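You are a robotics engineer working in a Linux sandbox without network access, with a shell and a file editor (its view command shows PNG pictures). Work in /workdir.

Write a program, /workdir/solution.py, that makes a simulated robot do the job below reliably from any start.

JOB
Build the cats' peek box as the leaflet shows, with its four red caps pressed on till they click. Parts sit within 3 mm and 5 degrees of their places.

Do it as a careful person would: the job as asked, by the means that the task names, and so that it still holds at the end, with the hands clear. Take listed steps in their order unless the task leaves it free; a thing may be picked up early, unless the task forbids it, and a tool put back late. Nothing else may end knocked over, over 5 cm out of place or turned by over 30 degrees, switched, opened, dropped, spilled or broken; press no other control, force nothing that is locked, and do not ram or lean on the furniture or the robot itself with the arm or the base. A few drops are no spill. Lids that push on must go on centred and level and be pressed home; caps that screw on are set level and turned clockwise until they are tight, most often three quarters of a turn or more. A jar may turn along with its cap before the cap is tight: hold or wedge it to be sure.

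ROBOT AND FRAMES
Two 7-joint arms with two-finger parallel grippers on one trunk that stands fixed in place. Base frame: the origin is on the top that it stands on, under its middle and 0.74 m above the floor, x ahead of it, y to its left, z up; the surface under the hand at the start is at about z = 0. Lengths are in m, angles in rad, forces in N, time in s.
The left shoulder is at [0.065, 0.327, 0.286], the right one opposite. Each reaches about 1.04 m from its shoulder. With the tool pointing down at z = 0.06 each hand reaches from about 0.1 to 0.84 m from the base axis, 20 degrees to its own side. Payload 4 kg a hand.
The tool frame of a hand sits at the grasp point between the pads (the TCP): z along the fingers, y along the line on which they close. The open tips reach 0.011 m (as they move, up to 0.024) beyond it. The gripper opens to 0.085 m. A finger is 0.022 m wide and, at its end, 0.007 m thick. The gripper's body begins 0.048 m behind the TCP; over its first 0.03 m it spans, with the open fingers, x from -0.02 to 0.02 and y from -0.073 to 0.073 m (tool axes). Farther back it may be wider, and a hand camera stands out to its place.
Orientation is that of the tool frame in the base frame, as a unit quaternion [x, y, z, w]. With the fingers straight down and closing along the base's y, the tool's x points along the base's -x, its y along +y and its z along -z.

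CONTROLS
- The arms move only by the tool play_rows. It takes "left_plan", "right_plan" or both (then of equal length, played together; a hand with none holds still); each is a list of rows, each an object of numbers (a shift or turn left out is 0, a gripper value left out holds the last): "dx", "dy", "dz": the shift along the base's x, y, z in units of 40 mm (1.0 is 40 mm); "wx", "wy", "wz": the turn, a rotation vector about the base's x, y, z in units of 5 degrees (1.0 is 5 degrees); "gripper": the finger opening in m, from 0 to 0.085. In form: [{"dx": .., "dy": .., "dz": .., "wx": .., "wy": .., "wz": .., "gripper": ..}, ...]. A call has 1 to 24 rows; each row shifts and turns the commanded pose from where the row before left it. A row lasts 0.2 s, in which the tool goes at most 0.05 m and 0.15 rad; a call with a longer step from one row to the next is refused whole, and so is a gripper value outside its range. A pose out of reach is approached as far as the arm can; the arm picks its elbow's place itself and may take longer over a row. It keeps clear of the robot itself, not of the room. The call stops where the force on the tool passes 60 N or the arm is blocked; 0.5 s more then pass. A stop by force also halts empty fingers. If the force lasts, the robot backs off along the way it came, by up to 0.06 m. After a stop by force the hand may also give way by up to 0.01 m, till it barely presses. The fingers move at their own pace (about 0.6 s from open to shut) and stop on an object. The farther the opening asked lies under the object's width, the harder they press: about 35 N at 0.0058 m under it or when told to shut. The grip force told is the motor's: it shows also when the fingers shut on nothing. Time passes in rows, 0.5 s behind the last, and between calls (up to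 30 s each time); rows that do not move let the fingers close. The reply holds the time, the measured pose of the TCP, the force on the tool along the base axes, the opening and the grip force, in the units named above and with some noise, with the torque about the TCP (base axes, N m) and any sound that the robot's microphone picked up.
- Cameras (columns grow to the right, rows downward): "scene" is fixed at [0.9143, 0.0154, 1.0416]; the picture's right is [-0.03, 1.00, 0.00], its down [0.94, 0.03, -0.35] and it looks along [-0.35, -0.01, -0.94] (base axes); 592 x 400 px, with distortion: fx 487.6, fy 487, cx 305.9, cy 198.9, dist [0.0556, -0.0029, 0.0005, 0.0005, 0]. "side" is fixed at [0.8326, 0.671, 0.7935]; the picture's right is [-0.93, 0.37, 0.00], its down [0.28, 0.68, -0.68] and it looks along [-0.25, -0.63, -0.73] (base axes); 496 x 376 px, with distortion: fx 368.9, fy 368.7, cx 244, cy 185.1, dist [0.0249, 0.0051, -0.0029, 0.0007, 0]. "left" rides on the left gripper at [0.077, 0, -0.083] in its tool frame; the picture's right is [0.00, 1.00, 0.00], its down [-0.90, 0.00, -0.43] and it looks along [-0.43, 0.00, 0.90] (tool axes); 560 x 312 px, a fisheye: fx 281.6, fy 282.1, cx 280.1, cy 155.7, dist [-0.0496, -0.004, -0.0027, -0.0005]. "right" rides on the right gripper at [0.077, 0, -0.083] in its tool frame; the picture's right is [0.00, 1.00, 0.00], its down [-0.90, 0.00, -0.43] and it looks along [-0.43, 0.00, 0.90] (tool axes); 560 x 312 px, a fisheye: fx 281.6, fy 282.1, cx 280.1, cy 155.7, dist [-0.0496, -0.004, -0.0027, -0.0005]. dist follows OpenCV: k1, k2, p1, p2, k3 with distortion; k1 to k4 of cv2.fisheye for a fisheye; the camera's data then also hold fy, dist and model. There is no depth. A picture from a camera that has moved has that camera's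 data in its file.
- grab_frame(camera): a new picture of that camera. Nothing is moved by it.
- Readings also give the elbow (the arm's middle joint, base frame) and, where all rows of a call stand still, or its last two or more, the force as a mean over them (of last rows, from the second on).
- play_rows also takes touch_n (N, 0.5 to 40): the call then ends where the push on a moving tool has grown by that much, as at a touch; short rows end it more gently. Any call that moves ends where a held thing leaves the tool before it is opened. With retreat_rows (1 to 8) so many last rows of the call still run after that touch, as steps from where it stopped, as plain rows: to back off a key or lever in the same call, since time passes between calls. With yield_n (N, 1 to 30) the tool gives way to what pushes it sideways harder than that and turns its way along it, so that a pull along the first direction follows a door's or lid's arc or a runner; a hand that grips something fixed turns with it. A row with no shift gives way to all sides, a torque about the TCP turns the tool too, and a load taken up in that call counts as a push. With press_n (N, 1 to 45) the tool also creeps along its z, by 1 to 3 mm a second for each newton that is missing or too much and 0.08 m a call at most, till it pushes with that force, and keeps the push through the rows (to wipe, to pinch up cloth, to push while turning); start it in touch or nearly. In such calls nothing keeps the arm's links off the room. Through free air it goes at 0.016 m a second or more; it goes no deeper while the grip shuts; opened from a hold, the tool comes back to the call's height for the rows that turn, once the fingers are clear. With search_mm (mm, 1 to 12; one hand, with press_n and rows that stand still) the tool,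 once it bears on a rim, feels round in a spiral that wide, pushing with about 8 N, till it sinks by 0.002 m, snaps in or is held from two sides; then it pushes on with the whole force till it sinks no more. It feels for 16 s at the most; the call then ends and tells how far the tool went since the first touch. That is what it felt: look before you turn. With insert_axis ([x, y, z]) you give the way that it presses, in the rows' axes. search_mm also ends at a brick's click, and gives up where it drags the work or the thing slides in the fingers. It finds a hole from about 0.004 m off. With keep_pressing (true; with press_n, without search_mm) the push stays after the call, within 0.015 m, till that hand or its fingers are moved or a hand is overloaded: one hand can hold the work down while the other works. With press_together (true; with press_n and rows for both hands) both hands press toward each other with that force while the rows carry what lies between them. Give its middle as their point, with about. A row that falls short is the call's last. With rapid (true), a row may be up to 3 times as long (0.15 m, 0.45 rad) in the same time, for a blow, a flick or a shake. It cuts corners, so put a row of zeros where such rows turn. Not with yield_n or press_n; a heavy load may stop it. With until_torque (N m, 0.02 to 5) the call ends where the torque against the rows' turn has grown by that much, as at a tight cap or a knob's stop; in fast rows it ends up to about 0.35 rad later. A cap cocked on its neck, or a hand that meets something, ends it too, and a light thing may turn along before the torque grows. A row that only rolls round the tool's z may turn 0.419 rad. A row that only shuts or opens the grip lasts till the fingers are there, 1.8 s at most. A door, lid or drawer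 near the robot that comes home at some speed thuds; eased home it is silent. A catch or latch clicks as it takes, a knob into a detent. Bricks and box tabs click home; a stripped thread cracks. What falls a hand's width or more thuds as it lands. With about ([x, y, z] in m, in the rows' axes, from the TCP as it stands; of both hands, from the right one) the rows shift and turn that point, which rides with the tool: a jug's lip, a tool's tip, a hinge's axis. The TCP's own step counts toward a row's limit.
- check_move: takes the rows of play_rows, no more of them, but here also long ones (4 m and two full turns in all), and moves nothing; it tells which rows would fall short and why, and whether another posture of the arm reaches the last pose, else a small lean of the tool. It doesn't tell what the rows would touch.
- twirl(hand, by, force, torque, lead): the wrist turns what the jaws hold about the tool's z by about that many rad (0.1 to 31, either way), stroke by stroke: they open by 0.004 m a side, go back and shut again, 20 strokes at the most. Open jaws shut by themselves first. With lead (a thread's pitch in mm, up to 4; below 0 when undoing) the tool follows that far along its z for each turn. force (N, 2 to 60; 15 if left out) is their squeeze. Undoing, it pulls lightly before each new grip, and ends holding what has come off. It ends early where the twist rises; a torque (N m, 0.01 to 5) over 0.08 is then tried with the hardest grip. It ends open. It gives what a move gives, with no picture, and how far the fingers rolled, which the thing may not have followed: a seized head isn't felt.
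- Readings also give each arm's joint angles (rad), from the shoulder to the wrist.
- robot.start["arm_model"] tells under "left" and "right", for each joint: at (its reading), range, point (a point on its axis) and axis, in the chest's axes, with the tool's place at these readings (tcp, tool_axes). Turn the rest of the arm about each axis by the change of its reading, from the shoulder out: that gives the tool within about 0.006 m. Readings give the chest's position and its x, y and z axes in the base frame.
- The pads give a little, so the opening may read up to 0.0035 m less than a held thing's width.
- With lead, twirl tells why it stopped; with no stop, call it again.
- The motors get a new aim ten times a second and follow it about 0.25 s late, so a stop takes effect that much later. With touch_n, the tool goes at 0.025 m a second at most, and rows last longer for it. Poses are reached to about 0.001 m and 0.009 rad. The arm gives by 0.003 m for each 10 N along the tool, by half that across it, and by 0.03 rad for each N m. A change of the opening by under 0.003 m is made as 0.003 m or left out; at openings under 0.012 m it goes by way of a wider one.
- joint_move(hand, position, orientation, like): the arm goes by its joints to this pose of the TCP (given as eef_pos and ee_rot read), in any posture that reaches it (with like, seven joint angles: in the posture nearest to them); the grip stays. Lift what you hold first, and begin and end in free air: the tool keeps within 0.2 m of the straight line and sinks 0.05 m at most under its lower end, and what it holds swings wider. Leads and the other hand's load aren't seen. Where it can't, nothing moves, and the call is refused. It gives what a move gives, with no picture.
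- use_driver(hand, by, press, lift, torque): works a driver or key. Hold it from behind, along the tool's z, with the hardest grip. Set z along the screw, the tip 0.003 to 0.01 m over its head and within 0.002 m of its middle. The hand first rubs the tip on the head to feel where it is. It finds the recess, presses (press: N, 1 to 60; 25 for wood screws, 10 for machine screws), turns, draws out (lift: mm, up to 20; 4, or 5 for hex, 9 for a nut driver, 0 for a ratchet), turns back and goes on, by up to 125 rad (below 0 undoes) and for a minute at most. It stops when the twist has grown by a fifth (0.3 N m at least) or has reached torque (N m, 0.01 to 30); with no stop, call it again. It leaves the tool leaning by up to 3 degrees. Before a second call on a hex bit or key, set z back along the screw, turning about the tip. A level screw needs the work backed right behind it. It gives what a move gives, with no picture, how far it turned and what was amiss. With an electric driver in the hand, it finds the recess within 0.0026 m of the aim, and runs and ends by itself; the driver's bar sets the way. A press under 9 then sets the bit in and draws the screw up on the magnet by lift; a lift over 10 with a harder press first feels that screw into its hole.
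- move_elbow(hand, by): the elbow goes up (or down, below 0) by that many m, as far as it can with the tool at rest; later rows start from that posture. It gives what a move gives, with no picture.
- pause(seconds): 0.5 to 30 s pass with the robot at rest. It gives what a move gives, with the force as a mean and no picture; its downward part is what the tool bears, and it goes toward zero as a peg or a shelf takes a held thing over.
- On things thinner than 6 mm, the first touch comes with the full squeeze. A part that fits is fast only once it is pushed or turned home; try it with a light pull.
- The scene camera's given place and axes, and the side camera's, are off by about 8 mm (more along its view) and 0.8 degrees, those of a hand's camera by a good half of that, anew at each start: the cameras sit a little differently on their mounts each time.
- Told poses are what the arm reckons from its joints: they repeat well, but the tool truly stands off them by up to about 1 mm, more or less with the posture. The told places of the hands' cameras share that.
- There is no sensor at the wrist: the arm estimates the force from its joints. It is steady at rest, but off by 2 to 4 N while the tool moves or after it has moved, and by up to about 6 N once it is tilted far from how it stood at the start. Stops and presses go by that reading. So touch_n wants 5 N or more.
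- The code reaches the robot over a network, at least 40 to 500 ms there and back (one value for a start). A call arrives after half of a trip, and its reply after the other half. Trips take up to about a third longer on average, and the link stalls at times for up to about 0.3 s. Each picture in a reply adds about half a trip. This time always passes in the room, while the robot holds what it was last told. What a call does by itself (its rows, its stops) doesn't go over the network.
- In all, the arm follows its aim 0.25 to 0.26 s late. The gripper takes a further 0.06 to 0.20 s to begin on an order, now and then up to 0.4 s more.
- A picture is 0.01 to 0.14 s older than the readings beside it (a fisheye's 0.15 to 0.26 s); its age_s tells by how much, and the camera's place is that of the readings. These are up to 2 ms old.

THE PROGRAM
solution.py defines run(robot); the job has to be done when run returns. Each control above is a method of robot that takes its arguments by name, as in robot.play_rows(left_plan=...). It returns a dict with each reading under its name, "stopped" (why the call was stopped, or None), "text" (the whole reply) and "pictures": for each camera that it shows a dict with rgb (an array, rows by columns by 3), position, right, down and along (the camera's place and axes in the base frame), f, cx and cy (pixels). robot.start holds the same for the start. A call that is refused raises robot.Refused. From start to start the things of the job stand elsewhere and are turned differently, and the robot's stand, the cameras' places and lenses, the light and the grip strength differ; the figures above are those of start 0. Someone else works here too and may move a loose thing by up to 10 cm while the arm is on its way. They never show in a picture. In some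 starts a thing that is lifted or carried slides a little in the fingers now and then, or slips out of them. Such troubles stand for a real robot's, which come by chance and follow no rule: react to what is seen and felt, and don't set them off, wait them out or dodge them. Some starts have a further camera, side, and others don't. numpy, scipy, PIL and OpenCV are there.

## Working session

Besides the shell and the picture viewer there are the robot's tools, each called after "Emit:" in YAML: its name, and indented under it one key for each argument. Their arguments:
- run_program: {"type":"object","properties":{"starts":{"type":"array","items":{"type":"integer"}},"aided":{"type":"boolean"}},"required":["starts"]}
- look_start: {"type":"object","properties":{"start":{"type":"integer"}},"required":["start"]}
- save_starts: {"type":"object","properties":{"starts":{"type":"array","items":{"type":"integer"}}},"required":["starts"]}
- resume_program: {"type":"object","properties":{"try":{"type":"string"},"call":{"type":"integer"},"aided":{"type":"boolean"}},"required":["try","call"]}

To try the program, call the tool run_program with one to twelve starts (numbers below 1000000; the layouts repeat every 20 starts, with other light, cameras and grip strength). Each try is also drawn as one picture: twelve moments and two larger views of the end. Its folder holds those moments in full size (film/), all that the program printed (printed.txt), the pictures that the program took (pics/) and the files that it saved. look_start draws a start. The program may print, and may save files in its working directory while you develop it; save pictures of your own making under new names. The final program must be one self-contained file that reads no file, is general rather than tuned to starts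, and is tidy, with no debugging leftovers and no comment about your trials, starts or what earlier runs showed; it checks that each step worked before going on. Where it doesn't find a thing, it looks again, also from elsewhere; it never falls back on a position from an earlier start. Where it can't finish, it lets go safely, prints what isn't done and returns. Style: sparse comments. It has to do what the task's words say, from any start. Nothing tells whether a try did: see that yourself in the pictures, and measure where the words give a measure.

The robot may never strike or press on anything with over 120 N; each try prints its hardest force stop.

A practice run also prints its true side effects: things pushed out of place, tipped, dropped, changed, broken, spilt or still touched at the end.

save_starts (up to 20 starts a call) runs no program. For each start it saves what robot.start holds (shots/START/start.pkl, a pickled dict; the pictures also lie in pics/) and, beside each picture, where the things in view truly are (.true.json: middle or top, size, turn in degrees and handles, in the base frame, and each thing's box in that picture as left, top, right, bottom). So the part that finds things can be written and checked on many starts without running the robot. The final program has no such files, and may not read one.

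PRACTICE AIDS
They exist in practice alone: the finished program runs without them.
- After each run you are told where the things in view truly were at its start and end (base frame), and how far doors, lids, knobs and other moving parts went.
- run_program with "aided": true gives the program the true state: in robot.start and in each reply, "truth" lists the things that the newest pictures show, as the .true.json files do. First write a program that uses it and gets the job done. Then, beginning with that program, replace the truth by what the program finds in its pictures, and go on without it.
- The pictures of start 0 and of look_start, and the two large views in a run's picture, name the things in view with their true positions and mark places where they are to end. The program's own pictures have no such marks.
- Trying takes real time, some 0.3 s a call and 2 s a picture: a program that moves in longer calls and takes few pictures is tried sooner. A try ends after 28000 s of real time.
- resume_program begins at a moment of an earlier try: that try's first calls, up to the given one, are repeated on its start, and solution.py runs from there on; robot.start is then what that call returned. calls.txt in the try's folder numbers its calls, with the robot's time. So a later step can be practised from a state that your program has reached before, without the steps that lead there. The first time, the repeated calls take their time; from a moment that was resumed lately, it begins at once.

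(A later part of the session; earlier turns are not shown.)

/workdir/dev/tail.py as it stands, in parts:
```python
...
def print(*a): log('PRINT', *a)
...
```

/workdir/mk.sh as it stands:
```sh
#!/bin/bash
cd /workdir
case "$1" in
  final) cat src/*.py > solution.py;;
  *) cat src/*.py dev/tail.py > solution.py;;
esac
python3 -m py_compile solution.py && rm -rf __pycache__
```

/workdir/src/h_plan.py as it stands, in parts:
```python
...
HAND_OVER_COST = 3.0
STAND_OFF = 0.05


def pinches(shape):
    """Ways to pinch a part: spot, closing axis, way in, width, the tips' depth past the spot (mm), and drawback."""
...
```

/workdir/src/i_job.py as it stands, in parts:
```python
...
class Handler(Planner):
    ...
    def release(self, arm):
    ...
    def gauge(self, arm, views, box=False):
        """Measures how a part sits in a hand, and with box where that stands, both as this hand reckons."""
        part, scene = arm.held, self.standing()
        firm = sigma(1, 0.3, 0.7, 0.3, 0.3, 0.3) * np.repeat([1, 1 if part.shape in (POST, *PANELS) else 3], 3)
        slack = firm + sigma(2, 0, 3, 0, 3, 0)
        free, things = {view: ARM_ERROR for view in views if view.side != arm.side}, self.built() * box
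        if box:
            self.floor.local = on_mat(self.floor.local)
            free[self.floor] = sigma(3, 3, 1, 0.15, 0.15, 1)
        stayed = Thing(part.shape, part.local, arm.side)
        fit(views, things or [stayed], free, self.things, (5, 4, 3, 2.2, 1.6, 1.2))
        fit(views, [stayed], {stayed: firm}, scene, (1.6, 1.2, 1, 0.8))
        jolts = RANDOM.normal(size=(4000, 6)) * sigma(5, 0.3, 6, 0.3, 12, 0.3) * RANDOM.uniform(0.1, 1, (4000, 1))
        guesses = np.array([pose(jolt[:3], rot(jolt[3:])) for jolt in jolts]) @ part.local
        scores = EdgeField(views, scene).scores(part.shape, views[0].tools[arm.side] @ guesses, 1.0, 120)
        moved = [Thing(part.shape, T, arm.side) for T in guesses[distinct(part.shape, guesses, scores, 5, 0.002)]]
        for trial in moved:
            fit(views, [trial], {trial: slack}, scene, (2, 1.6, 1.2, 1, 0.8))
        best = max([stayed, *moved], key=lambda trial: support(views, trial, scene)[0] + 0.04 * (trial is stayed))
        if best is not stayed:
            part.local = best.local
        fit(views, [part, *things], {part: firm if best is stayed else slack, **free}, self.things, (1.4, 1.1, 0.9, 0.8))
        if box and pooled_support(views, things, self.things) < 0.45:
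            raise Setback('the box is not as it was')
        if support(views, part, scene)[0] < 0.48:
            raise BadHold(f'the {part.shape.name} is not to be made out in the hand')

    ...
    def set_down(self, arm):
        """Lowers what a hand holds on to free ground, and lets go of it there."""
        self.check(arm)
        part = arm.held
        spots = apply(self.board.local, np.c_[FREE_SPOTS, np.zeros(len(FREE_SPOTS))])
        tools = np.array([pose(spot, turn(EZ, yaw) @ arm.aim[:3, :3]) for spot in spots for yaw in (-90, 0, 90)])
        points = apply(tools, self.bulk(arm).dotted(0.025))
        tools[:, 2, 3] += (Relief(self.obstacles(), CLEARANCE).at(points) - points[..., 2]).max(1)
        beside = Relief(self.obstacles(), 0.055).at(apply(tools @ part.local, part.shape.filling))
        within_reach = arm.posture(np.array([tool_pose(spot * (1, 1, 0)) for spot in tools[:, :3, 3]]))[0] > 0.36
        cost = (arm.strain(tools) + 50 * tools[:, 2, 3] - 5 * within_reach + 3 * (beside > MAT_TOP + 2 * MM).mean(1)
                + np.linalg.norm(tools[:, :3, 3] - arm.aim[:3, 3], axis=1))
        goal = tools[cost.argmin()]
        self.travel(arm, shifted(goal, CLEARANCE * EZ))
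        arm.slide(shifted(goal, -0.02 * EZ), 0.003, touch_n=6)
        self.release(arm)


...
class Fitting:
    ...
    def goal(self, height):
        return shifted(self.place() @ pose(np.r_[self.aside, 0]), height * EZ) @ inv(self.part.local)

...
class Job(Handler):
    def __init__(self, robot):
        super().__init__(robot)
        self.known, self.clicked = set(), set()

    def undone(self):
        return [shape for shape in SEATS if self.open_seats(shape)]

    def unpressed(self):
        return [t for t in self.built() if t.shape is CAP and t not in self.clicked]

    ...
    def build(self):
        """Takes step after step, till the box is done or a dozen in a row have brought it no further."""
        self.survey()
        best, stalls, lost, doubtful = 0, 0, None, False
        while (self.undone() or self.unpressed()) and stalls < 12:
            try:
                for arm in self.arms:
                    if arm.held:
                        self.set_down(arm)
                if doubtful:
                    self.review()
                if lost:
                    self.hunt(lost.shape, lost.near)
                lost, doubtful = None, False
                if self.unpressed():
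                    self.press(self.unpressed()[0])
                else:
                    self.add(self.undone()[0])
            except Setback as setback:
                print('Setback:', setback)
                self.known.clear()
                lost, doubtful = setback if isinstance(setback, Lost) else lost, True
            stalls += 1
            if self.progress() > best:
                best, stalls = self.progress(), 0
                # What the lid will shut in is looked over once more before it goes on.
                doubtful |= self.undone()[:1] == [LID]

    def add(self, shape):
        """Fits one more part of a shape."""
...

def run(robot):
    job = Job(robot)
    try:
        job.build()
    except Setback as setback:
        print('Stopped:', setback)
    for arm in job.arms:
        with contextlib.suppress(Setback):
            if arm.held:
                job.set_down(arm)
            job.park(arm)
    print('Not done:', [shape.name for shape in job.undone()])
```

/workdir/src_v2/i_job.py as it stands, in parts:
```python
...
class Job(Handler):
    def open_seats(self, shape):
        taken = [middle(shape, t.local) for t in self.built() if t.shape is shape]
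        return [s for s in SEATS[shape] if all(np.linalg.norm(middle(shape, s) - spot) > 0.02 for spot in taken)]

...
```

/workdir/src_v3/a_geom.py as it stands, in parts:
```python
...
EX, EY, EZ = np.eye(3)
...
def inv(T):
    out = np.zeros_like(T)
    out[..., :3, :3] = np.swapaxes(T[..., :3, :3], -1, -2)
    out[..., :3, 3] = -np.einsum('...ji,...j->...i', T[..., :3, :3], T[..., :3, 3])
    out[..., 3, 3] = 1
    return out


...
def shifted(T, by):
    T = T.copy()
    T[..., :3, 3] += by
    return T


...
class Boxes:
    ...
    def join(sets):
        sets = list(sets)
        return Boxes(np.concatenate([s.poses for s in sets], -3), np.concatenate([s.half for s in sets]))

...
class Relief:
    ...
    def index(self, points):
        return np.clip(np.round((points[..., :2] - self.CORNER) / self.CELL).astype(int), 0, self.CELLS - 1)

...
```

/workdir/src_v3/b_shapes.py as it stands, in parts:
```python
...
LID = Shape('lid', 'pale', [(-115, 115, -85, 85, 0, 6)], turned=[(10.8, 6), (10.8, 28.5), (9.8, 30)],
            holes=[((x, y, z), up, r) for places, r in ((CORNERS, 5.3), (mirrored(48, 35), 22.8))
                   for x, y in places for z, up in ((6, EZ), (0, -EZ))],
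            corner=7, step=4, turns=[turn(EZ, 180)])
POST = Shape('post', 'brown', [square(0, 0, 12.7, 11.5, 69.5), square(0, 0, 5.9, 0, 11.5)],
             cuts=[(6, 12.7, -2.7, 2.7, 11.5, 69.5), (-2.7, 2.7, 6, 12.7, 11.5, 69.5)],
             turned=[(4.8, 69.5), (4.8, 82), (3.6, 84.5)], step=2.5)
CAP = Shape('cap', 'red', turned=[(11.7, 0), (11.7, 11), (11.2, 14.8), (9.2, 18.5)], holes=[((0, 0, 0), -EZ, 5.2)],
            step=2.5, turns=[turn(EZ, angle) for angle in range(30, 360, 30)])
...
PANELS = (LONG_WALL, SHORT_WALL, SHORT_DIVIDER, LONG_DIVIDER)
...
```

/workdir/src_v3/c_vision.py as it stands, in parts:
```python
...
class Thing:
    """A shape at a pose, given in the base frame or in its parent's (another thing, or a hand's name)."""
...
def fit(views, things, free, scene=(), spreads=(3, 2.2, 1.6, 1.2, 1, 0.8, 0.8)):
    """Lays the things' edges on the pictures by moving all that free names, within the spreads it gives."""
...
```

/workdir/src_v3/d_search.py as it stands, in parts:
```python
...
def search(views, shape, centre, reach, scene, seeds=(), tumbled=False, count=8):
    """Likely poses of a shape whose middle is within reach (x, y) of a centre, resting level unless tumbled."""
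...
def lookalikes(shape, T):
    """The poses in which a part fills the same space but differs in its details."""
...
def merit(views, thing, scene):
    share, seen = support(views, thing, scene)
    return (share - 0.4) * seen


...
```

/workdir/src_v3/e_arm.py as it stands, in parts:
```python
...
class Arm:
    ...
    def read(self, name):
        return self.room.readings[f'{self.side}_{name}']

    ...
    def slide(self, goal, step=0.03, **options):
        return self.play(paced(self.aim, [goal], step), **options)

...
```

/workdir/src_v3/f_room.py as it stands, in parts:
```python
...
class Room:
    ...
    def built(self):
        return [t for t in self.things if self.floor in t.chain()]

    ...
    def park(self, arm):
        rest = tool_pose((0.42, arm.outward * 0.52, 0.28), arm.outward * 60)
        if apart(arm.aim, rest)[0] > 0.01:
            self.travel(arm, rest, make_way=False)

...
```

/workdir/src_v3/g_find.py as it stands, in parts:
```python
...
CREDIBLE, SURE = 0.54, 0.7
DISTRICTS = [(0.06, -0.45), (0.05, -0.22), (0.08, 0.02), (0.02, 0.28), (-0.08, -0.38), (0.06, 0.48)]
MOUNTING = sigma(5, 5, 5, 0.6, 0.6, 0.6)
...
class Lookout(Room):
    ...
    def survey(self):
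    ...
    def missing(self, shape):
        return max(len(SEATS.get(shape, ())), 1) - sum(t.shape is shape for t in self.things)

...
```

```bash
cd /workdir && cat src/c_vision.py src/d_search.py
```

```text
# ---------------------------------------------------------------- model fitting

# Each colour is a line and a width in the plane of log(red / green) and log(green / blue).
COLOURS = {'blue': (-0.16, -0.17, -0.03, -0.01, 0.07), 'green': (-0.8, 0.1, -0.25, 0.14, 0.16),
           'red': (0.62, 0.08, 1.15, 0.2, 0.17), 'orange': (0.53, 0.38, 0.76, 1.1, 0.1),
           'yellow': (0.08, 0.62, 0.27, 1.5, 0.12), 'brown': (0.14, 0.2, 0.45, 0.7, 0.16),
           'pale': (0.05, 0.25, 0.24, 0.48, 0.09), 'white': (0.04, 0.06, 0.16, 0.26, 0.075)}
LATTICE = np.array(list(itertools.product((-1, 0, 1), repeat=3)))


class Thing:
    """A shape at a pose, given in the base frame or in its parent's (another thing, or a hand's name)."""

    def __init__(self, shape, local, parent=None):
        self.shape, self.local, self.parent = shape, local, parent

    def frame(self, tools=None):
        if self.parent is None:
            return np.eye(4)
        return tools[self.parent] if isinstance(self.parent, str) else self.parent.at(tools)

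    def at(self, tools=None):
        return self.frame(tools) @ self.local

    def centre(self, tools=None):
        return apply(self.at(tools), self.shape.middle[None])[0]

    def chain(self):
        return [self] + (self.parent.chain() if isinstance(self.parent, Thing) else [])


class Mount:
    """How a camera truly sits, from where it is said to, and its colour cast."""

    def __init__(self):
        self.local, self.cast = np.eye(4), np.zeros(2, np.float32)


class View:
    def __init__(self, picture, side=None, mount=None):
        self.side, self.mount, self.tools = side, mount or Mount(), {}
        self.robot_boxes = Boxes(np.zeros((0, 4, 4)), np.zeros((0, 3)))
        self.rgb = picture['rgb'].astype(np.float32)
        self.size = np.array(self.rgb.shape[1::-1])
        axes = np.column_stack([picture[k] for k in ('right', 'down', 'along')])
        self.told = pose(picture['position'], rot(rotvec(axes)))
        self.focal = np.array([picture['f'], picture.get('fy', picture['f'])])
        self.centre = np.array([picture['cx'], picture['cy']])
        self.dist, self.fisheye = picture.get('dist', np.zeros(5)), picture.get('model') == 'fisheye'
        self.local, self.maps = np.eye(4), {}

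    def eye(self, riding=False):
        """The camera's pose; the arm's own error does not count for what rides on the same hand."""
        return self.told @ self.mount.local @ (np.eye(4) if riding else self.local)

    def pixels(self, q):
        d = self.dist
        if self.fisheye:
            r = np.hypot(q[..., 0], q[..., 1]) + 1e-9
            t = np.minimum(np.arctan2(r, q[..., 2]), 1.5)
            t2 = t * t
            xy = q[..., :2] * (t * (1 + t2 * (d[0] + t2 * (d[1] + t2 * (d[2] + t2 * d[3])))) / r)[..., None]
        else:
            xy = np.clip(q[..., :2] / np.maximum(q[..., 2:], 0.01), -1.5, 1.5)
            r2 = (xy * xy).sum(-1, keepdims=True)
            tangent = np.array([d[3], d[2]])
            xy = xy * (1 + r2 * (d[0] + r2 * (d[1] + r2 * d[4])) + 2 * (xy @ tangent)[..., None]) + r2 * tangent
        return xy * self.focal + self.centre

    def project(self, points):
        eye = self.eye()
        return self.pixels((points - eye[:3, 3]) @ eye[:3, :3])

    def shows(self, uv, margin=4):
        framed = ((uv > margin) & (uv < self.size - 1 - margin)).all(-1)
        return framed & (np.linalg.norm(uv - self.centre, axis=-1) < 276 - margin) if self.fisheye else framed

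    def sample(self, image, uv):
        flat_uv = uv.reshape(-1, 2).astype(np.float32)
        padded = np.pad(flat_uv, ((0, -len(flat_uv) % 512), (0, 0))).reshape(-1, 512, 2)
        out = cv2.remap(image, padded, None, cv2.INTER_LINEAR, borderMode=cv2.BORDER_REPLICATE)
        return out.reshape(-1, *image.shape[2:])[:len(flat_uv)].reshape(*uv.shape[:-1], *image.shape[2:])

    def logs(self):
        return np.log(cv2.GaussianBlur(self.rgb, (0, 0), 0.8) + 12)

    def chroma(self, points):
        return -np.diff(self.sample(self.logs(), self.project(points)))

    def tint(self, colour):
        """How well each pixel's hue and saturation suit a colour."""
        logs, (a0, b0, a1, b1, width) = self.logs(), COLOURS[colour]
        a, b = np.moveaxis(-np.diff(logs) - self.mount.cast - np.float32([a0, b0]), -1, 0)
        t = np.clip((a * (a1 - a0) + b * (b1 - b0)) / ((a1 - a0) ** 2 + (b1 - b0) ** 2), 0, 1)
        suits = 1 / (1 + (((a - t * (a1 - a0)) ** 2 + (b - t * (b1 - b0)) ** 2) / width ** 2) ** 2)
        if colour == 'brown':
            # Posts have much the hue of the table: only their many edges set them apart.
            slope = np.hypot(cv2.Scharr(logs[..., 1], -1, 1, 0), cv2.Scharr(logs[..., 1], -1, 0, 1)) / 16
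            suits *= np.minimum(cv2.GaussianBlur(np.minimum(slope, 0.25), (0, 0), 5) / 0.09, 1)
        return suits

    def open_sight(self):
        """The pixels that the robot's own hands do not cover."""
        if 'open' not in self.maps:
            mask = self.shows(np.dstack(np.meshgrid(*map(np.arange, self.size))), 2).astype(np.uint8)
            for points in apply(self.robot_boxes.poses, LATTICE * self.robot_boxes.half[:, None]):
                points = points[(points - self.told[:3, 3]) @ self.told[:3, 2] > 0.01]
                if len(points) > 3:
                    cv2.fillConvexPoly(mask, cv2.convexHull(self.project(points).astype(np.int32)), 0)
            self.maps['open'] = mask > 0
        return self.maps['open']

    def cells(self, uv):
        u, v = (np.clip(uv[..., i] + 0.5, 0, self.size[i] - 1).astype(np.intp) for i in (0, 1))
        return v, u

    def edge_map(self, blur):
        """For eight directions, how much more edge runs that way at a pixel than around it."""
        if blur not in self.maps:
            smooth = cv2.GaussianBlur(self.rgb, (0, 0), 0.7)
            gx, gy = (cv2.Scharr(smooth, -1, *d) / (16 * (smooth.mean(2, keepdims=True) + 40))
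                      for d in ((1, 0), (0, 1)))
            c, s = (cv2.GaussianBlur(t.sum(2), (0, 0), 0.7) for t in (gy * gy - gx * gx, -2 * gx * gy))
            power = np.hypot(c, s) + 1e-9
            layers = []
            for angle in np.arange(8) * math.pi / 4:
                edge = power / (power + 0.008) * np.maximum((c * math.cos(angle) + s * math.sin(angle)) / power, 0) ** 2
                layers.append(cv2.GaussianBlur(edge, (0, 0), blur) - 0.7 * cv2.blur(edge, (31, 31)))
            self.maps[blur] = (np.dstack(layers) * 120).astype(np.int8)
        return self.maps[blur]

    def steps_across(self, uv, normal, reach):
        """Offsets and strengths of the colour steps on each short line across an expected edge."""
        at = np.arange(-reach - 1.5, reach + 1.6, 0.5)
        along = normal[:, ::-1] * (1, -1)
        grid = (uv[:, None, None] + at[:, None, None] * normal[:, None, None]
                + np.array([-1.5, -0.5, 0.5, 1.5])[:, None] * along[:, None, None])
        profile = ndimage.gaussian_filter1d(self.sample(self.rgb, grid).mean(2), 1.0, axis=1, mode='nearest')
        slope = np.linalg.norm(profile[:, 3:-1] - profile[:, 1:-3], axis=-1)
        before, here, after = slope[:, :-2], slope[:, 1:-1], slope[:, 2:]
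        peak = (here > before) & (here >= after)
        where = at[3:-3] + 0.25 * (before - after) / np.minimum(before - 2 * here + after, -1e-6)
        contrast = here / (profile[:, 3:-3].mean(-1) + 40)
        return np.where(peak, where, 0), np.where(peak, contrast, 0)


class Sighting:
    """The edge points of one thing that one view can see."""

    def __init__(self, view, thing, others):
        self.view, self.thing = view, thing
        self.riding = thing.chain()[-1].parent == view.side
        eye, T = view.eye(self.riding), thing.at(view.tools)
        points, along = thing.shape.edges(apply(inv(T), eye[None, :3, 3])[0])
        self.points, self.along = points, along
        uv, _, _, length = self.image()
        keep = view.shows(uv) & (length > 0.2)
        if keep.any():
            world = apply(T, points[keep])
            keep[keep] = ~(others.hides(eye[:3, 3], world, 0.6 * MM) | view.robot_boxes.hides(eye[:3, 3], world, 0))
        self.points, self.along = points[keep], along[keep]
        self.share = np.minimum(1, length[keep] * thing.shape.step / MM / 4)

    def image(self):
        T = inv(self.view.eye(self.riding)) @ self.thing.at(self.view.tools)
        q = apply(T, self.points)
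        uv = self.view.pixels(q)
        ahead = self.view.pixels(q + self.along @ T[:3, :3].T * 0.01 * MM) - uv
        return uv, unit(ahead)[:, ::-1] * (1, -1), q, np.linalg.norm(ahead, axis=1) * 100

    def match(self, spread):
        """Offset of the likeliest picture edge from each model point, and the trust in it."""
        uv, normal, q, _ = self.image()
        where, contrast = self.view.steps_across(uv, normal, math.ceil(2.5 * spread))
        odds = np.minimum(contrast / 0.04, 5) ** 2 * np.exp(-0.5 * (where / spread) ** 2)
        best = odds.argmax(1)[:, None]
        trust = np.take_along_axis(odds, best, 1)[:, 0] / (odds.sum(1) + 1)
        return np.take_along_axis(where, best, 1)[:, 0], trust, uv, normal, q

    def support(self):
        gap, trust = self.match(1.0)[:2]
        return (trust * np.exp(-0.5 * (gap / 0.9) ** 2)) @ self.share, self.share.sum()

    def equations(self, spread):
        gap, trust, uv, normal, q = self.match(spread)
        view, eye = self.view, self.view.eye(self.riding)
        slope = np.einsum('nkj,nj->nk', view.pixels(q[:, None] + np.eye(3) * 1e-5) - uv[:, None], normal) * 1e5
        by_eye = -np.c_[slope, np.cross(q, slope)]
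        blocks = {view.mount: by_eye} if self.riding else {view.mount: by_eye, view: by_eye}
        for link in self.thing.chain():
            to_parent = inv(link.frame(view.tools)) @ eye
            push = slope @ to_parent[:3, :3].T
            blocks[link] = np.c_[push, np.cross(apply(to_parent, q) - link.local[:3, 3], push)]
        return blocks, gap, trust * self.share / (1 + (gap / (0.6 * spread)) ** 2)


def sightings(views, things, scene):
    found = []
    for view in views:
        others = Boxes.join(t.shape.core.at(t.at(view.tools)) for t in {*scene, *things})
        found += [Sighting(view, thing, others) for thing in things]
    return [s for s in found if len(s.points) > 3]


def sigma(x, y, z, rx, ry, rz):
    """Spreads of a pose, from mm and degrees."""
    return np.r_[np.array([x, y, z]) * MM, np.radians([rx, ry, rz])]


def fit(views, things, free, scene=(), spreads=(3, 2.2, 1.6, 1.2, 1, 0.8, 0.8)):
    """Lays the things' edges on the pictures by moving all that free names, within the spreads it gives."""
    slots = {key: slice(6 * i, 6 * i + 6) for i, key in enumerate(free)}
    before = {key: key.local.copy() if isinstance(key, Thing) else np.eye(4) for key in free}
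    prior = np.concatenate([free[key] for key in free]) ** -2.0
    for i, spread in enumerate(spreads):
        if i % 3 == 0:
            seen = sightings(views, things, scene)
        H = np.diag(prior)
        g = prior * np.concatenate([offset(before[key], key.local) for key in free])
        for s in seen:
            blocks, gap, weight = s.equations(spread)
            keys = [key for key in blocks if key in slots]
            if keys:
                index = np.concatenate([np.r_[slots[key]] for key in keys])
                J = np.hstack([blocks[key] for key in keys])
                weighted = J.T * weight * 1.5
                H[np.ix_(index, index)] += weighted @ J
                g[index] += weighted @ gap
        move = np.linalg.solve(H, g)
        for key in free:
            key.local = nudged(key.local, move[slots[key]])
    doubt = np.sqrt(np.diag(np.linalg.inv(H)))
    return {key: doubt[slots[key]] for key in free}


def support(views, thing, scene=()):
    """The share of a thing's edges in view that the pictures bear out, and how many are in view."""
    total = sum((np.array(s.support()) for s in sightings(views, [thing], scene)), np.zeros(2))
    return total[0] / (total[1] + 5), total[1]


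def pooled_support(views, things, scene):
    total = sum((np.array(s.support()) for s in sightings(views, things, scene)), np.zeros(2))
    return total[0] / (total[1] + 5)


# ---------------------------------------------------------------- searching

ANYHOW = sigma(6, 6, 6, 8, 8, 8)
RANDOM = np.random.default_rng(1)


class ColourField:
    """How well each spot in a block of space agrees with a colour in all the views that show it."""

    def __init__(self, views, colour, lo, hi, solids, cell=0.006):
        self.lo, self.cell = np.array(lo, float), cell
        axes = [np.arange(a, b, cell, dtype=np.float32) for a, b in zip(lo, hi)]
        self.spots = np.stack(np.meshgrid(*axes, indexing='ij'), -1)
        total, count = np.zeros((2, *self.spots.shape[:-1]), np.float32)
        for view in views:
            at = view.cells(view.project(self.spots))
            total += (view.tint(colour) * view.open_sight())[at]
            count += view.open_sight()[at]
        self.value = total / (count + 0.4)
        likely = self.value > 0.3
        self.value[likely] *= solids.distance(self.spots[likely]) > 0

    def at(self, points):
        index = np.moveaxis((points - self.lo) / self.cell, -1, 0)
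        return ndimage.map_coordinates(self.value, index, order=1, mode='nearest')

    def draw(self, count):
        weight = np.maximum(self.value.ravel().astype(float) - 0.35, 1e-4) ** 2
        spots = self.spots.reshape(-1, 3)[RANDOM.choice(len(weight), count, p=weight / weight.sum())]
        return spots + RANDOM.uniform(-0.5, 0.5, (count, 3)) * self.cell


class EdgeField:
    """The edges in some views that known things do not account for."""

    def __init__(self, views, scene):
        self.views, self.maps = views, {}
        known = {view: np.zeros((*view.size[::-1], 8), np.uint8) for view in views}
        for s in sightings(views, scene, scene):
            uv, normal, _, length = s.image()
            run = normal[:, ::-1] * (-1, 1)
            for way, side in itertools.product((-0.33, 0, 0.33), (-1, 0, 1)):
                at = s.view.cells(uv + run * (length * way * s.thing.shape.step / MM)[:, None])
                known[s.view][(*at, (heading(run) + side) % 8)] = 1
        for view in views:
            taken = cv2.dilate(known[view], np.ones((5, 5))) > 0
            for blur in (2.0, 1.0):
                self.maps[view, blur] = np.where(taken, np.int8(0), view.edge_map(blur))

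    def scores(self, shape, poses, blur, points):
        """Edge support of each pose; it takes support in every direction to score well."""
        which = np.random.default_rng(0).permutation(np.flatnonzero(shape.kind != HOLLOW))[:points]
        group = abs(shape.along[which]).argmax(1)
        total, count = np.zeros((2, len(poses) * 3))
        back = inv(poses)
        for view in self.views:
            eye = view.eye()
            near = np.flatnonzero(view.shows(view.project(middle(shape, poses)), -30))
            k, n = np.nonzero(shape.facing(back[near, :3, :3] @ eye[:3, 3] + back[near, :3, 3], which))
            T = (inv(eye) @ poses[near]).astype(np.float32)
            q = apply(T, shape.points[which].astype(np.float32))[k, n]
            uv = view.pixels(q)
            run = view.pixels(q + (shape.along[which] @ np.swapaxes(T[:, :3, :3], 1, 2))[k, n] * MM) - uv
            at, slot = view.cells(uv), near[k] * 3 + group[n]
            weight = view.open_sight()[at] * np.hypot(run[:, 0], run[:, 1])
            total += np.bincount(slot, self.maps[view, blur][(*at, heading(run))] * weight, len(total))
            count += np.bincount(slot, weight, len(total))
        total, count = total.reshape(-1, 3) / 120, count.reshape(-1, 3)
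        overall = total.sum(1) / (count.sum(1) + 20)
        return (overall + ((total + 8 * overall[:, None]) / (count + 8)).min(1)) * (1 + blur) / 2


def heading(run):
    return np.round(np.arctan2(run[:, 1], run[:, 0]) * 8 / math.pi).astype(int) % 8


def resting_turns(shape):
    """The ways in which a part can stand or lie by itself on a level top."""
    if shape in (FLOOR, LID, BOARD):
        return [np.eye(3)]
    lying = [turn(EX, 90), turn(EX, -90)]
    if shape is POST:
        return [np.eye(3), np.eye(3), *lying, turn(EY, 90), turn(EY, -90)]
    return [np.eye(3), turn(EX, 180), *lying]


def lowest(shape, R):
    if shape is CAP:
        r, z = shape.profile.T
        return (R[..., 2, 2, None] * z - np.hypot(R[..., 2, 0], R[..., 2, 1])[..., None] * r).min(-1)
    return (R[..., 2, :] @ shape.hull.corners().reshape(-1, 3).T).min(-1)


def placed(shape, middles, R):
    poses = np.tile(np.eye(4), (len(R), 1, 1))
    poses[:, :3, :3], poses[:, :3, 3] = R, middles - R @ shape.middle
    return poses


def middle(shape, poses):
    return poses[..., :3, 3] + poses[..., :3, :3] @ shape.middle


def distinct(shape, poses, scores, count, room):
    """The best poses whose extents differ by more than room."""
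    order = np.argsort(-scores)
    ends = (poses[:, :3, :3] * (shape.hi - shape.middle))[order]
    spread = np.einsum('nij,nkj->nik', ends, ends).reshape(-1, 9) / shape.radius
    marks, chosen = np.c_[middle(shape, poses)[order], spread * 0.6], []
    left = np.ones(len(order), bool)
    while left.any() and len(chosen) < count:
        chosen.append(left.argmax())
        left &= np.linalg.norm(marks - marks[chosen[-1]], axis=1) > room
    return order[chosen]


def search(views, shape, centre, reach, scene, seeds=(), tumbled=False, count=8):
    """Likely poses of a shape whose middle is within reach (x, y) of a centre, resting level unless tumbled."""
    span = np.r_[np.array(reach) + shape.radius, 0]
    solids, edges = Boxes.join(t.shape.core.at(t.at()) for t in scene), EdgeField(views, scene)
    top = 0.125 if tumbled else 0.095
    field = ColourField(views, shape.colour, centre * (1, 1, 0) - span + 0.002 * EZ,
                        centre * (1, 1, 0) + span + top * EZ, solids)

    def tint(poses):
        return np.minimum(field.at(apply(poses, shape.filling)).mean(-1), 0.75)

    def score(poses, blur, points):
        parts = np.array_split(poses, len(poses) // 1500 + 1)
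        return np.concatenate([edges.scores(shape, part, blur, points) for part in parts]) + 0.6 * tint(poses)

    ground, drawn = Relief(solids), []
    for _ in range(8 if tumbled else 4):
        draws = 20000
        if tumbled:
            R = Rotation.random(draws, RANDOM).as_matrix()
        else:
            rests = np.array(resting_turns(shape))
            R = rot(RANDOM.uniform(0, 2 * math.pi, (draws, 1)) * EZ) @ rests[RANDOM.integers(len(rests), size=draws)]
        seen_at = shape.filling[RANDOM.integers(len(shape.filling), size=draws)] - shape.middle
        poses = placed(shape, field.draw(draws) - np.einsum('nij,nj->ni', R, seen_at), R)
        if not tumbled:
            poses[:, 2, 3] = np.quantile(ground.at(apply(poses, shape.filling)), 0.9, axis=1) - lowest(shape, R)
        poses = poses[(poses[:, 2, 3] + lowest(shape, R) > -0.004)
                      & (abs(middle(shape, poses) - centre)[:, :2] < reach).all(1)]
        liking = tint(poses) + RANDOM.uniform(0, 0.1, len(poses))
        drawn.append(poses[liking > max(np.sort(liking)[-4000:][0], liking.max() - 0.35)])
    poses = np.concatenate(drawn + [np.reshape(seeds, (-1, 4, 4))])
    scores = score(poses, 2.0, 50)
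    for kept, size, blur in ((120, 4, 2.0), (70, 3, 2.0), (50, 2.5, 1.0), (30, 2, 1.0), (20, 1.5, 1.0), (14, 1, 1.0)):
        poses = np.repeat(poses[distinct(shape, poses, scores, kept, 0.009)], 24, 0)
        freedom = np.ones(6) if tumbled or size < 2.2 else np.array([1, 1, 0, 0, 0, 1])
        jolt = RANDOM.normal(size=(len(poses), 6)) * freedom * size * MM * RANDOM.uniform(0.3, 1.3, (len(poses), 1))
        jolt[::24] = 0
        poses = placed(shape, middle(shape, poses) + jolt[:, :3],
                       rot(jolt[:, 3:] * 1.5 / shape.radius) @ poses[:, :3, :3])
        scores = score(poses, blur, 90)
    return list(poses[distinct(shape, poses, scores, count, 0.014)])


def lookalikes(shape, T):
    """The poses in which a part fills the same space but differs in its details."""
    if shape is POST:
        about = np.array([0, 0, 0.0405])
        turns = [turn(EX, flip) @ turn(EZ, 90 * k) for flip in (0, 180) for k in range(4)]
    elif shape is CAP:
        about = shape.middle
        turns = [turn(EZ, 360 * k / count) @ turn(EX, 30 * ring)
                 for ring, count in enumerate((1, 6, 10, 12, 10, 6, 1)) for k in range(count)]
    else:
        about = shape.middle
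        turns = [np.eye(3)] + [turn(EX, 180)] * (shape in (LONG_DIVIDER, SHORT_DIVIDER))
    return [T @ pose(about - R @ about, R) for R in turns]


def merit(views, thing, scene):
    share, seen = support(views, thing, scene)
    return (share - 0.4) * seen


def levelled(shape, T, within):
    """The pose with its slight tilt taken out, if that is under so many degrees."""
    up = max((R[2] for R in resting_turns(shape)), key=lambda up: T[2, :3] @ up)
    if shape is CAP and abs(T[2, 2]) < 0.7:
        up = unit(T[2, :3] * (1, 1, 0))
    if T[2, :3] @ up < math.cos(math.radians(within)):
        return None
    return placed(shape, middle(shape, T), (swing(T[:3, :3] @ up, EZ) @ T[:3, :3])[None])[0]


def refine(views, thing, scene):
    """Fits a loose thing, in the best of its lookalike poses and level if it is all but so; gives its support."""
    shape = thing.shape
    fit(views, [thing], {thing: ANYHOW}, scene, (2.5, 1.8, 1.3, 1))
    if support(views, thing, scene)[0] < 0.35:
        return 0
    trials = sorted((Thing(shape, T) for T in lookalikes(shape, thing.local)), key=lambda t: -merit(views, t, scene))[:4]
    for trial in trials:
        fit(views, [trial], {trial: ANYHOW}, scene, (1.6, 1.3, 1, 0.8))
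    thing.local = max(trials, key=lambda trial: merit(views, trial, scene)).local
    level = levelled(shape, thing.local, max(1.2, 0.12 / shape.radius))
    if level is not None:
        thing.local = level
        fit(views, [thing], {thing: sigma(3, 3, 3, 0.05, 0.05, 4)}, scene, (1.3, 1, 0.8))
    return support(views, thing, scene)[0]
```

```bash
cd /workdir && cp -r src src_v4 && python3 - <<'E'
import re
p='src/i_job.py'; s=open(p).read()
s=s.replace('''        self.known, self.clicked = set(), set()
''','''        self.surveyed, self.known, self.clicked = False, set(), set()
''')
s=s.replace('''        self.survey()
        best, stalls, lost, doubtful = 0, 0, None, False
        while (self.undone() or self.unpressed()) and stalls < 12:
            try:
                for arm in self.arms:
''','''        best, stalls, lost, doubtful = 0, 0, None, False
        while (self.undone() or self.unpressed()) and stalls < 12:
            try:
                if not self.surveyed:
                    self.survey()
                    self.surveyed = True
                for arm in self.arms:
''')
s=s.replace('''            except Setback as setback:
                print('Setback:', setback)
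                self.known.clear()
''','''            except (Setback, ValueError) as setback:
                print('Setback:', setback)
                self.known.clear()
''')
i=s.index('\n\ndef run(robot):')
s=s[:i]+'''
    def leave(self):
        """Puts down what is still held, takes the hands clear and tells what is not done."""
        for arm in self.arms:
            with contextlib.suppress(Setback):
                if arm.held:
                    self.set_down(arm)
            with contextlib.suppress(Setback):
                if arm.held:
                    self.let_down(arm, 0)
                self.park(arm)
        left = [f'{len(self.open_seats(shape))} x {shape.name} to fit' for shape in self.undone()]
        left += ['a cap to press home'] * len(self.unpressed())
        print('Not done: ' + ', '.join(left) if left else 'The peek box is built.')


def run(robot):
    job = Job(robot)
    try:
        job.build()
    except Exception as error:
        print('Stopped:', repr(error))
    job.leave()
'''
s=s.replace('''        arm.slide(shifted(goal, -0.02 * EZ), 0.003, touch_n=6)
        self.release(arm)
''','''        self.let_down(arm, goal[2, 3] - 0.02)

    def let_down(self, arm, lowest_z):
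        arm.slide(shifted(arm.aim, (lowest_z - arm.aim[2, 3]) * EZ), 0.003, touch_n=6)
        self.release(arm)
''')
s=s.replace('''        fit(views, [part, *things], {part: firm if best is stayed else slack, **free}, self.things, (1.4, 1.1, 0.9, 0.8))
''','''        free[part] = firm if best is stayed else slack
        fit(views, [part, *things], free, self.things, (1.4, 1.1, 0.9, 0.8))
''')
open(p,'w').write(s)
E
awk 'length>120{print FILENAME":"FNR": "$0}' src/*.py; python3 -m pyflakes --version 2>&1 | head -1
```

```text
src/d_search.py:199:     trials = sorted((Thing(shape, T) for T in lookalikes(shape, thing.local)), key=lambda t: -merit(views, t, scene))[:4]
src/g_find.py:67:         for shape, (x, y), reach in [(LID, (-0.065, -0.28), (0.15, 0.15)), *[(s, (0, 0.28), (0.2, 0.15)) for s in PANELS],
src/g_find.py:141:         poses = [T for anyhow in {False, tumbled} for T in search(views, shape, centre, reach, scene, (), anyhow, count)]
src/h_plan.py:17:         for yaw, (z, depth), pitch in itertools.product(range(0, 180, 30), ((10, 7), (10, 3), (13, 4)), range(0, 360, 15)):
src/h_plan.py:138:                 for mine, theirs, by, least in ((0, 0, 0, 0.5), (0.016, 0, 0, 0.5), (0, 0.016, 0, 3), (0, 0.016, 0.02, 3)):
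python3.13: No module named pyflakes
```

```bash
cd /workdir && python3 - <<'E'
def rep(p,a,b):
    s=open(p).read(); assert s.count(a)==1,(p,a); open(p,'w').write(s.replace(a,b))
rep('src/d_search.py','''    trials = sorted((Thing(shape, T) for T in lookalikes(shape, thing.local)), key=lambda t: -merit(views, t, scene))[:4]
''','''    trials = [Thing(shape, T) for T in lookalikes(shape, thing.local)]
    trials = sorted(trials, key=lambda trial: -merit(views, trial, scene))[:4]
''')
rep('src/g_find.py','''        for shape, (x, y), reach in [(LID, (-0.065, -0.28), (0.15, 0.15)), *[(s, (0, 0.28), (0.2, 0.15)) for s in PANELS],
                                     (POST, (0.04, -0.2), (0.18, 0.4)), (CAP, (0.04, 0), (0.18, 0.5))]:
''','''        for shape, (x, y), reach in FIRST_SEARCHES:
''')
rep('src/g_find.py','''DISTRICTS = [''','''# Where to search, from the mat's middle: at first for each shape, with a reach, and then for all that is missing.
FIRST_SEARCHES = [(LID, (-0.065, -0.28), (0.15, 0.15)), *[(shape, (0, 0.28), (0.2, 0.15)) for shape in PANELS],
                  (POST, (0.04, -0.2), (0.18, 0.4)), (CAP, (0.04, 0), (0.18, 0.5))]
DISTRICTS = [''')
rep('src/g_find.py','''        poses = [T for anyhow in {False, tumbled} for T in search(views, shape, centre, reach, scene, (), anyhow, count)]
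''','''        poses = [T for anyhow in {False, tumbled} for T in search(views, shape, centre, reach, scene, anyhow, count)]
''')
rep('src/d_search.py','def search(views, shape, centre, reach, scene, seeds=(), tumbled=False, count=8):','def search(views, shape, centre, reach, scene, tumbled=False, count=8):')
rep('src/d_search.py','np.concatenate(drawn + [np.reshape(seeds, (-1, 4, 4))])','np.concatenate(drawn)')
rep('src/h_plan.py','''        for yaw, (z, depth), pitch in itertools.product(range(0, 180, 30), ((10, 7), (10, 3), (13, 4)), range(0, 360, 15)):
''','''        holds = (10, 7), (10, 3), (13, 4)
        for yaw, (z, depth), pitch in itertools.product(range(0, 180, 30), holds, range(0, 360, 15)):
''')
rep('src/h_plan.py','''                for mine, theirs, by, least in ((0, 0, 0, 0.5), (0.016, 0, 0, 0.5), (0, 0.016, 0, 3), (0, 0.016, 0.02, 3)):
''','''                for mine, theirs, by, least in PASSING:
''')
rep('src/h_plan.py','''STAND_OFF = 0.05
''','''STAND_OFF = 0.05
# The stages of a hand-over: how much wider giver and taker open, how far off the taker is, and the least gap (mm).
PASSING = ((0, 0, 0, 0.5), (0.016, 0, 0, 0.5), (0, 0.016, 0, 3), (0, 0.016, 0.02, 3))
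''')
rep('src/c_vision.py','''    doubt = np.sqrt(np.diag(np.linalg.inv(H)))
    return {key: doubt[slots[key]] for key in free}
''','')
E
grep -n "= fit(\|(fit(\|search(" src/*.py | cut -c1-170; awk 'length>120{print FILENAME":"FNR": "$0}' src/*.py
# unused names
cat src/*.py > /tmp/all.py; python3 - <<'E'
import ast,re,collections
s=open('/tmp/all.py').read(); t=ast.parse(s)
names=set()
for n in ast.walk(t):
    if isinstance(n,(ast.FunctionDef,ast.ClassDef)): names.add(n.name)
    if isinstance(n,ast.Name) and isinstance(n.ctx,ast.Store): names.add(n.id)
    if isinstance(n,ast.Attribute) and isinstance(n.ctx,ast.Store): names.add(n.attr)
    if isinstance(n,ast.arg): names.add(n.arg)
print([n for n in names if len(re.findall(r'\b'+n+r'\b',s))<2])
E
./mk.sh
```

```text
src/d_search.py:119:def search(views, shape, centre, reach, scene, tumbled=False, count=8):
src/f_room.py:35:        self.clicks += bool(re.search(r'heard:.*(snap|click)', self.readings['text']))
src/g_find.py:92:            for T in search(views, FLOOR, centre, (0.15, 0.15), [self.board], count=3):
src/g_find.py:143:        poses = [T for anyhow in {False, tumbled} for T in search(views, shape, centre, reach, scene, anyhow, count)]
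src/g_find.py:206:            places = [T @ way for T in search(views, FLOOR, self.floor.centre(), (0.12, 0.12), scene, count=4)
[]
```

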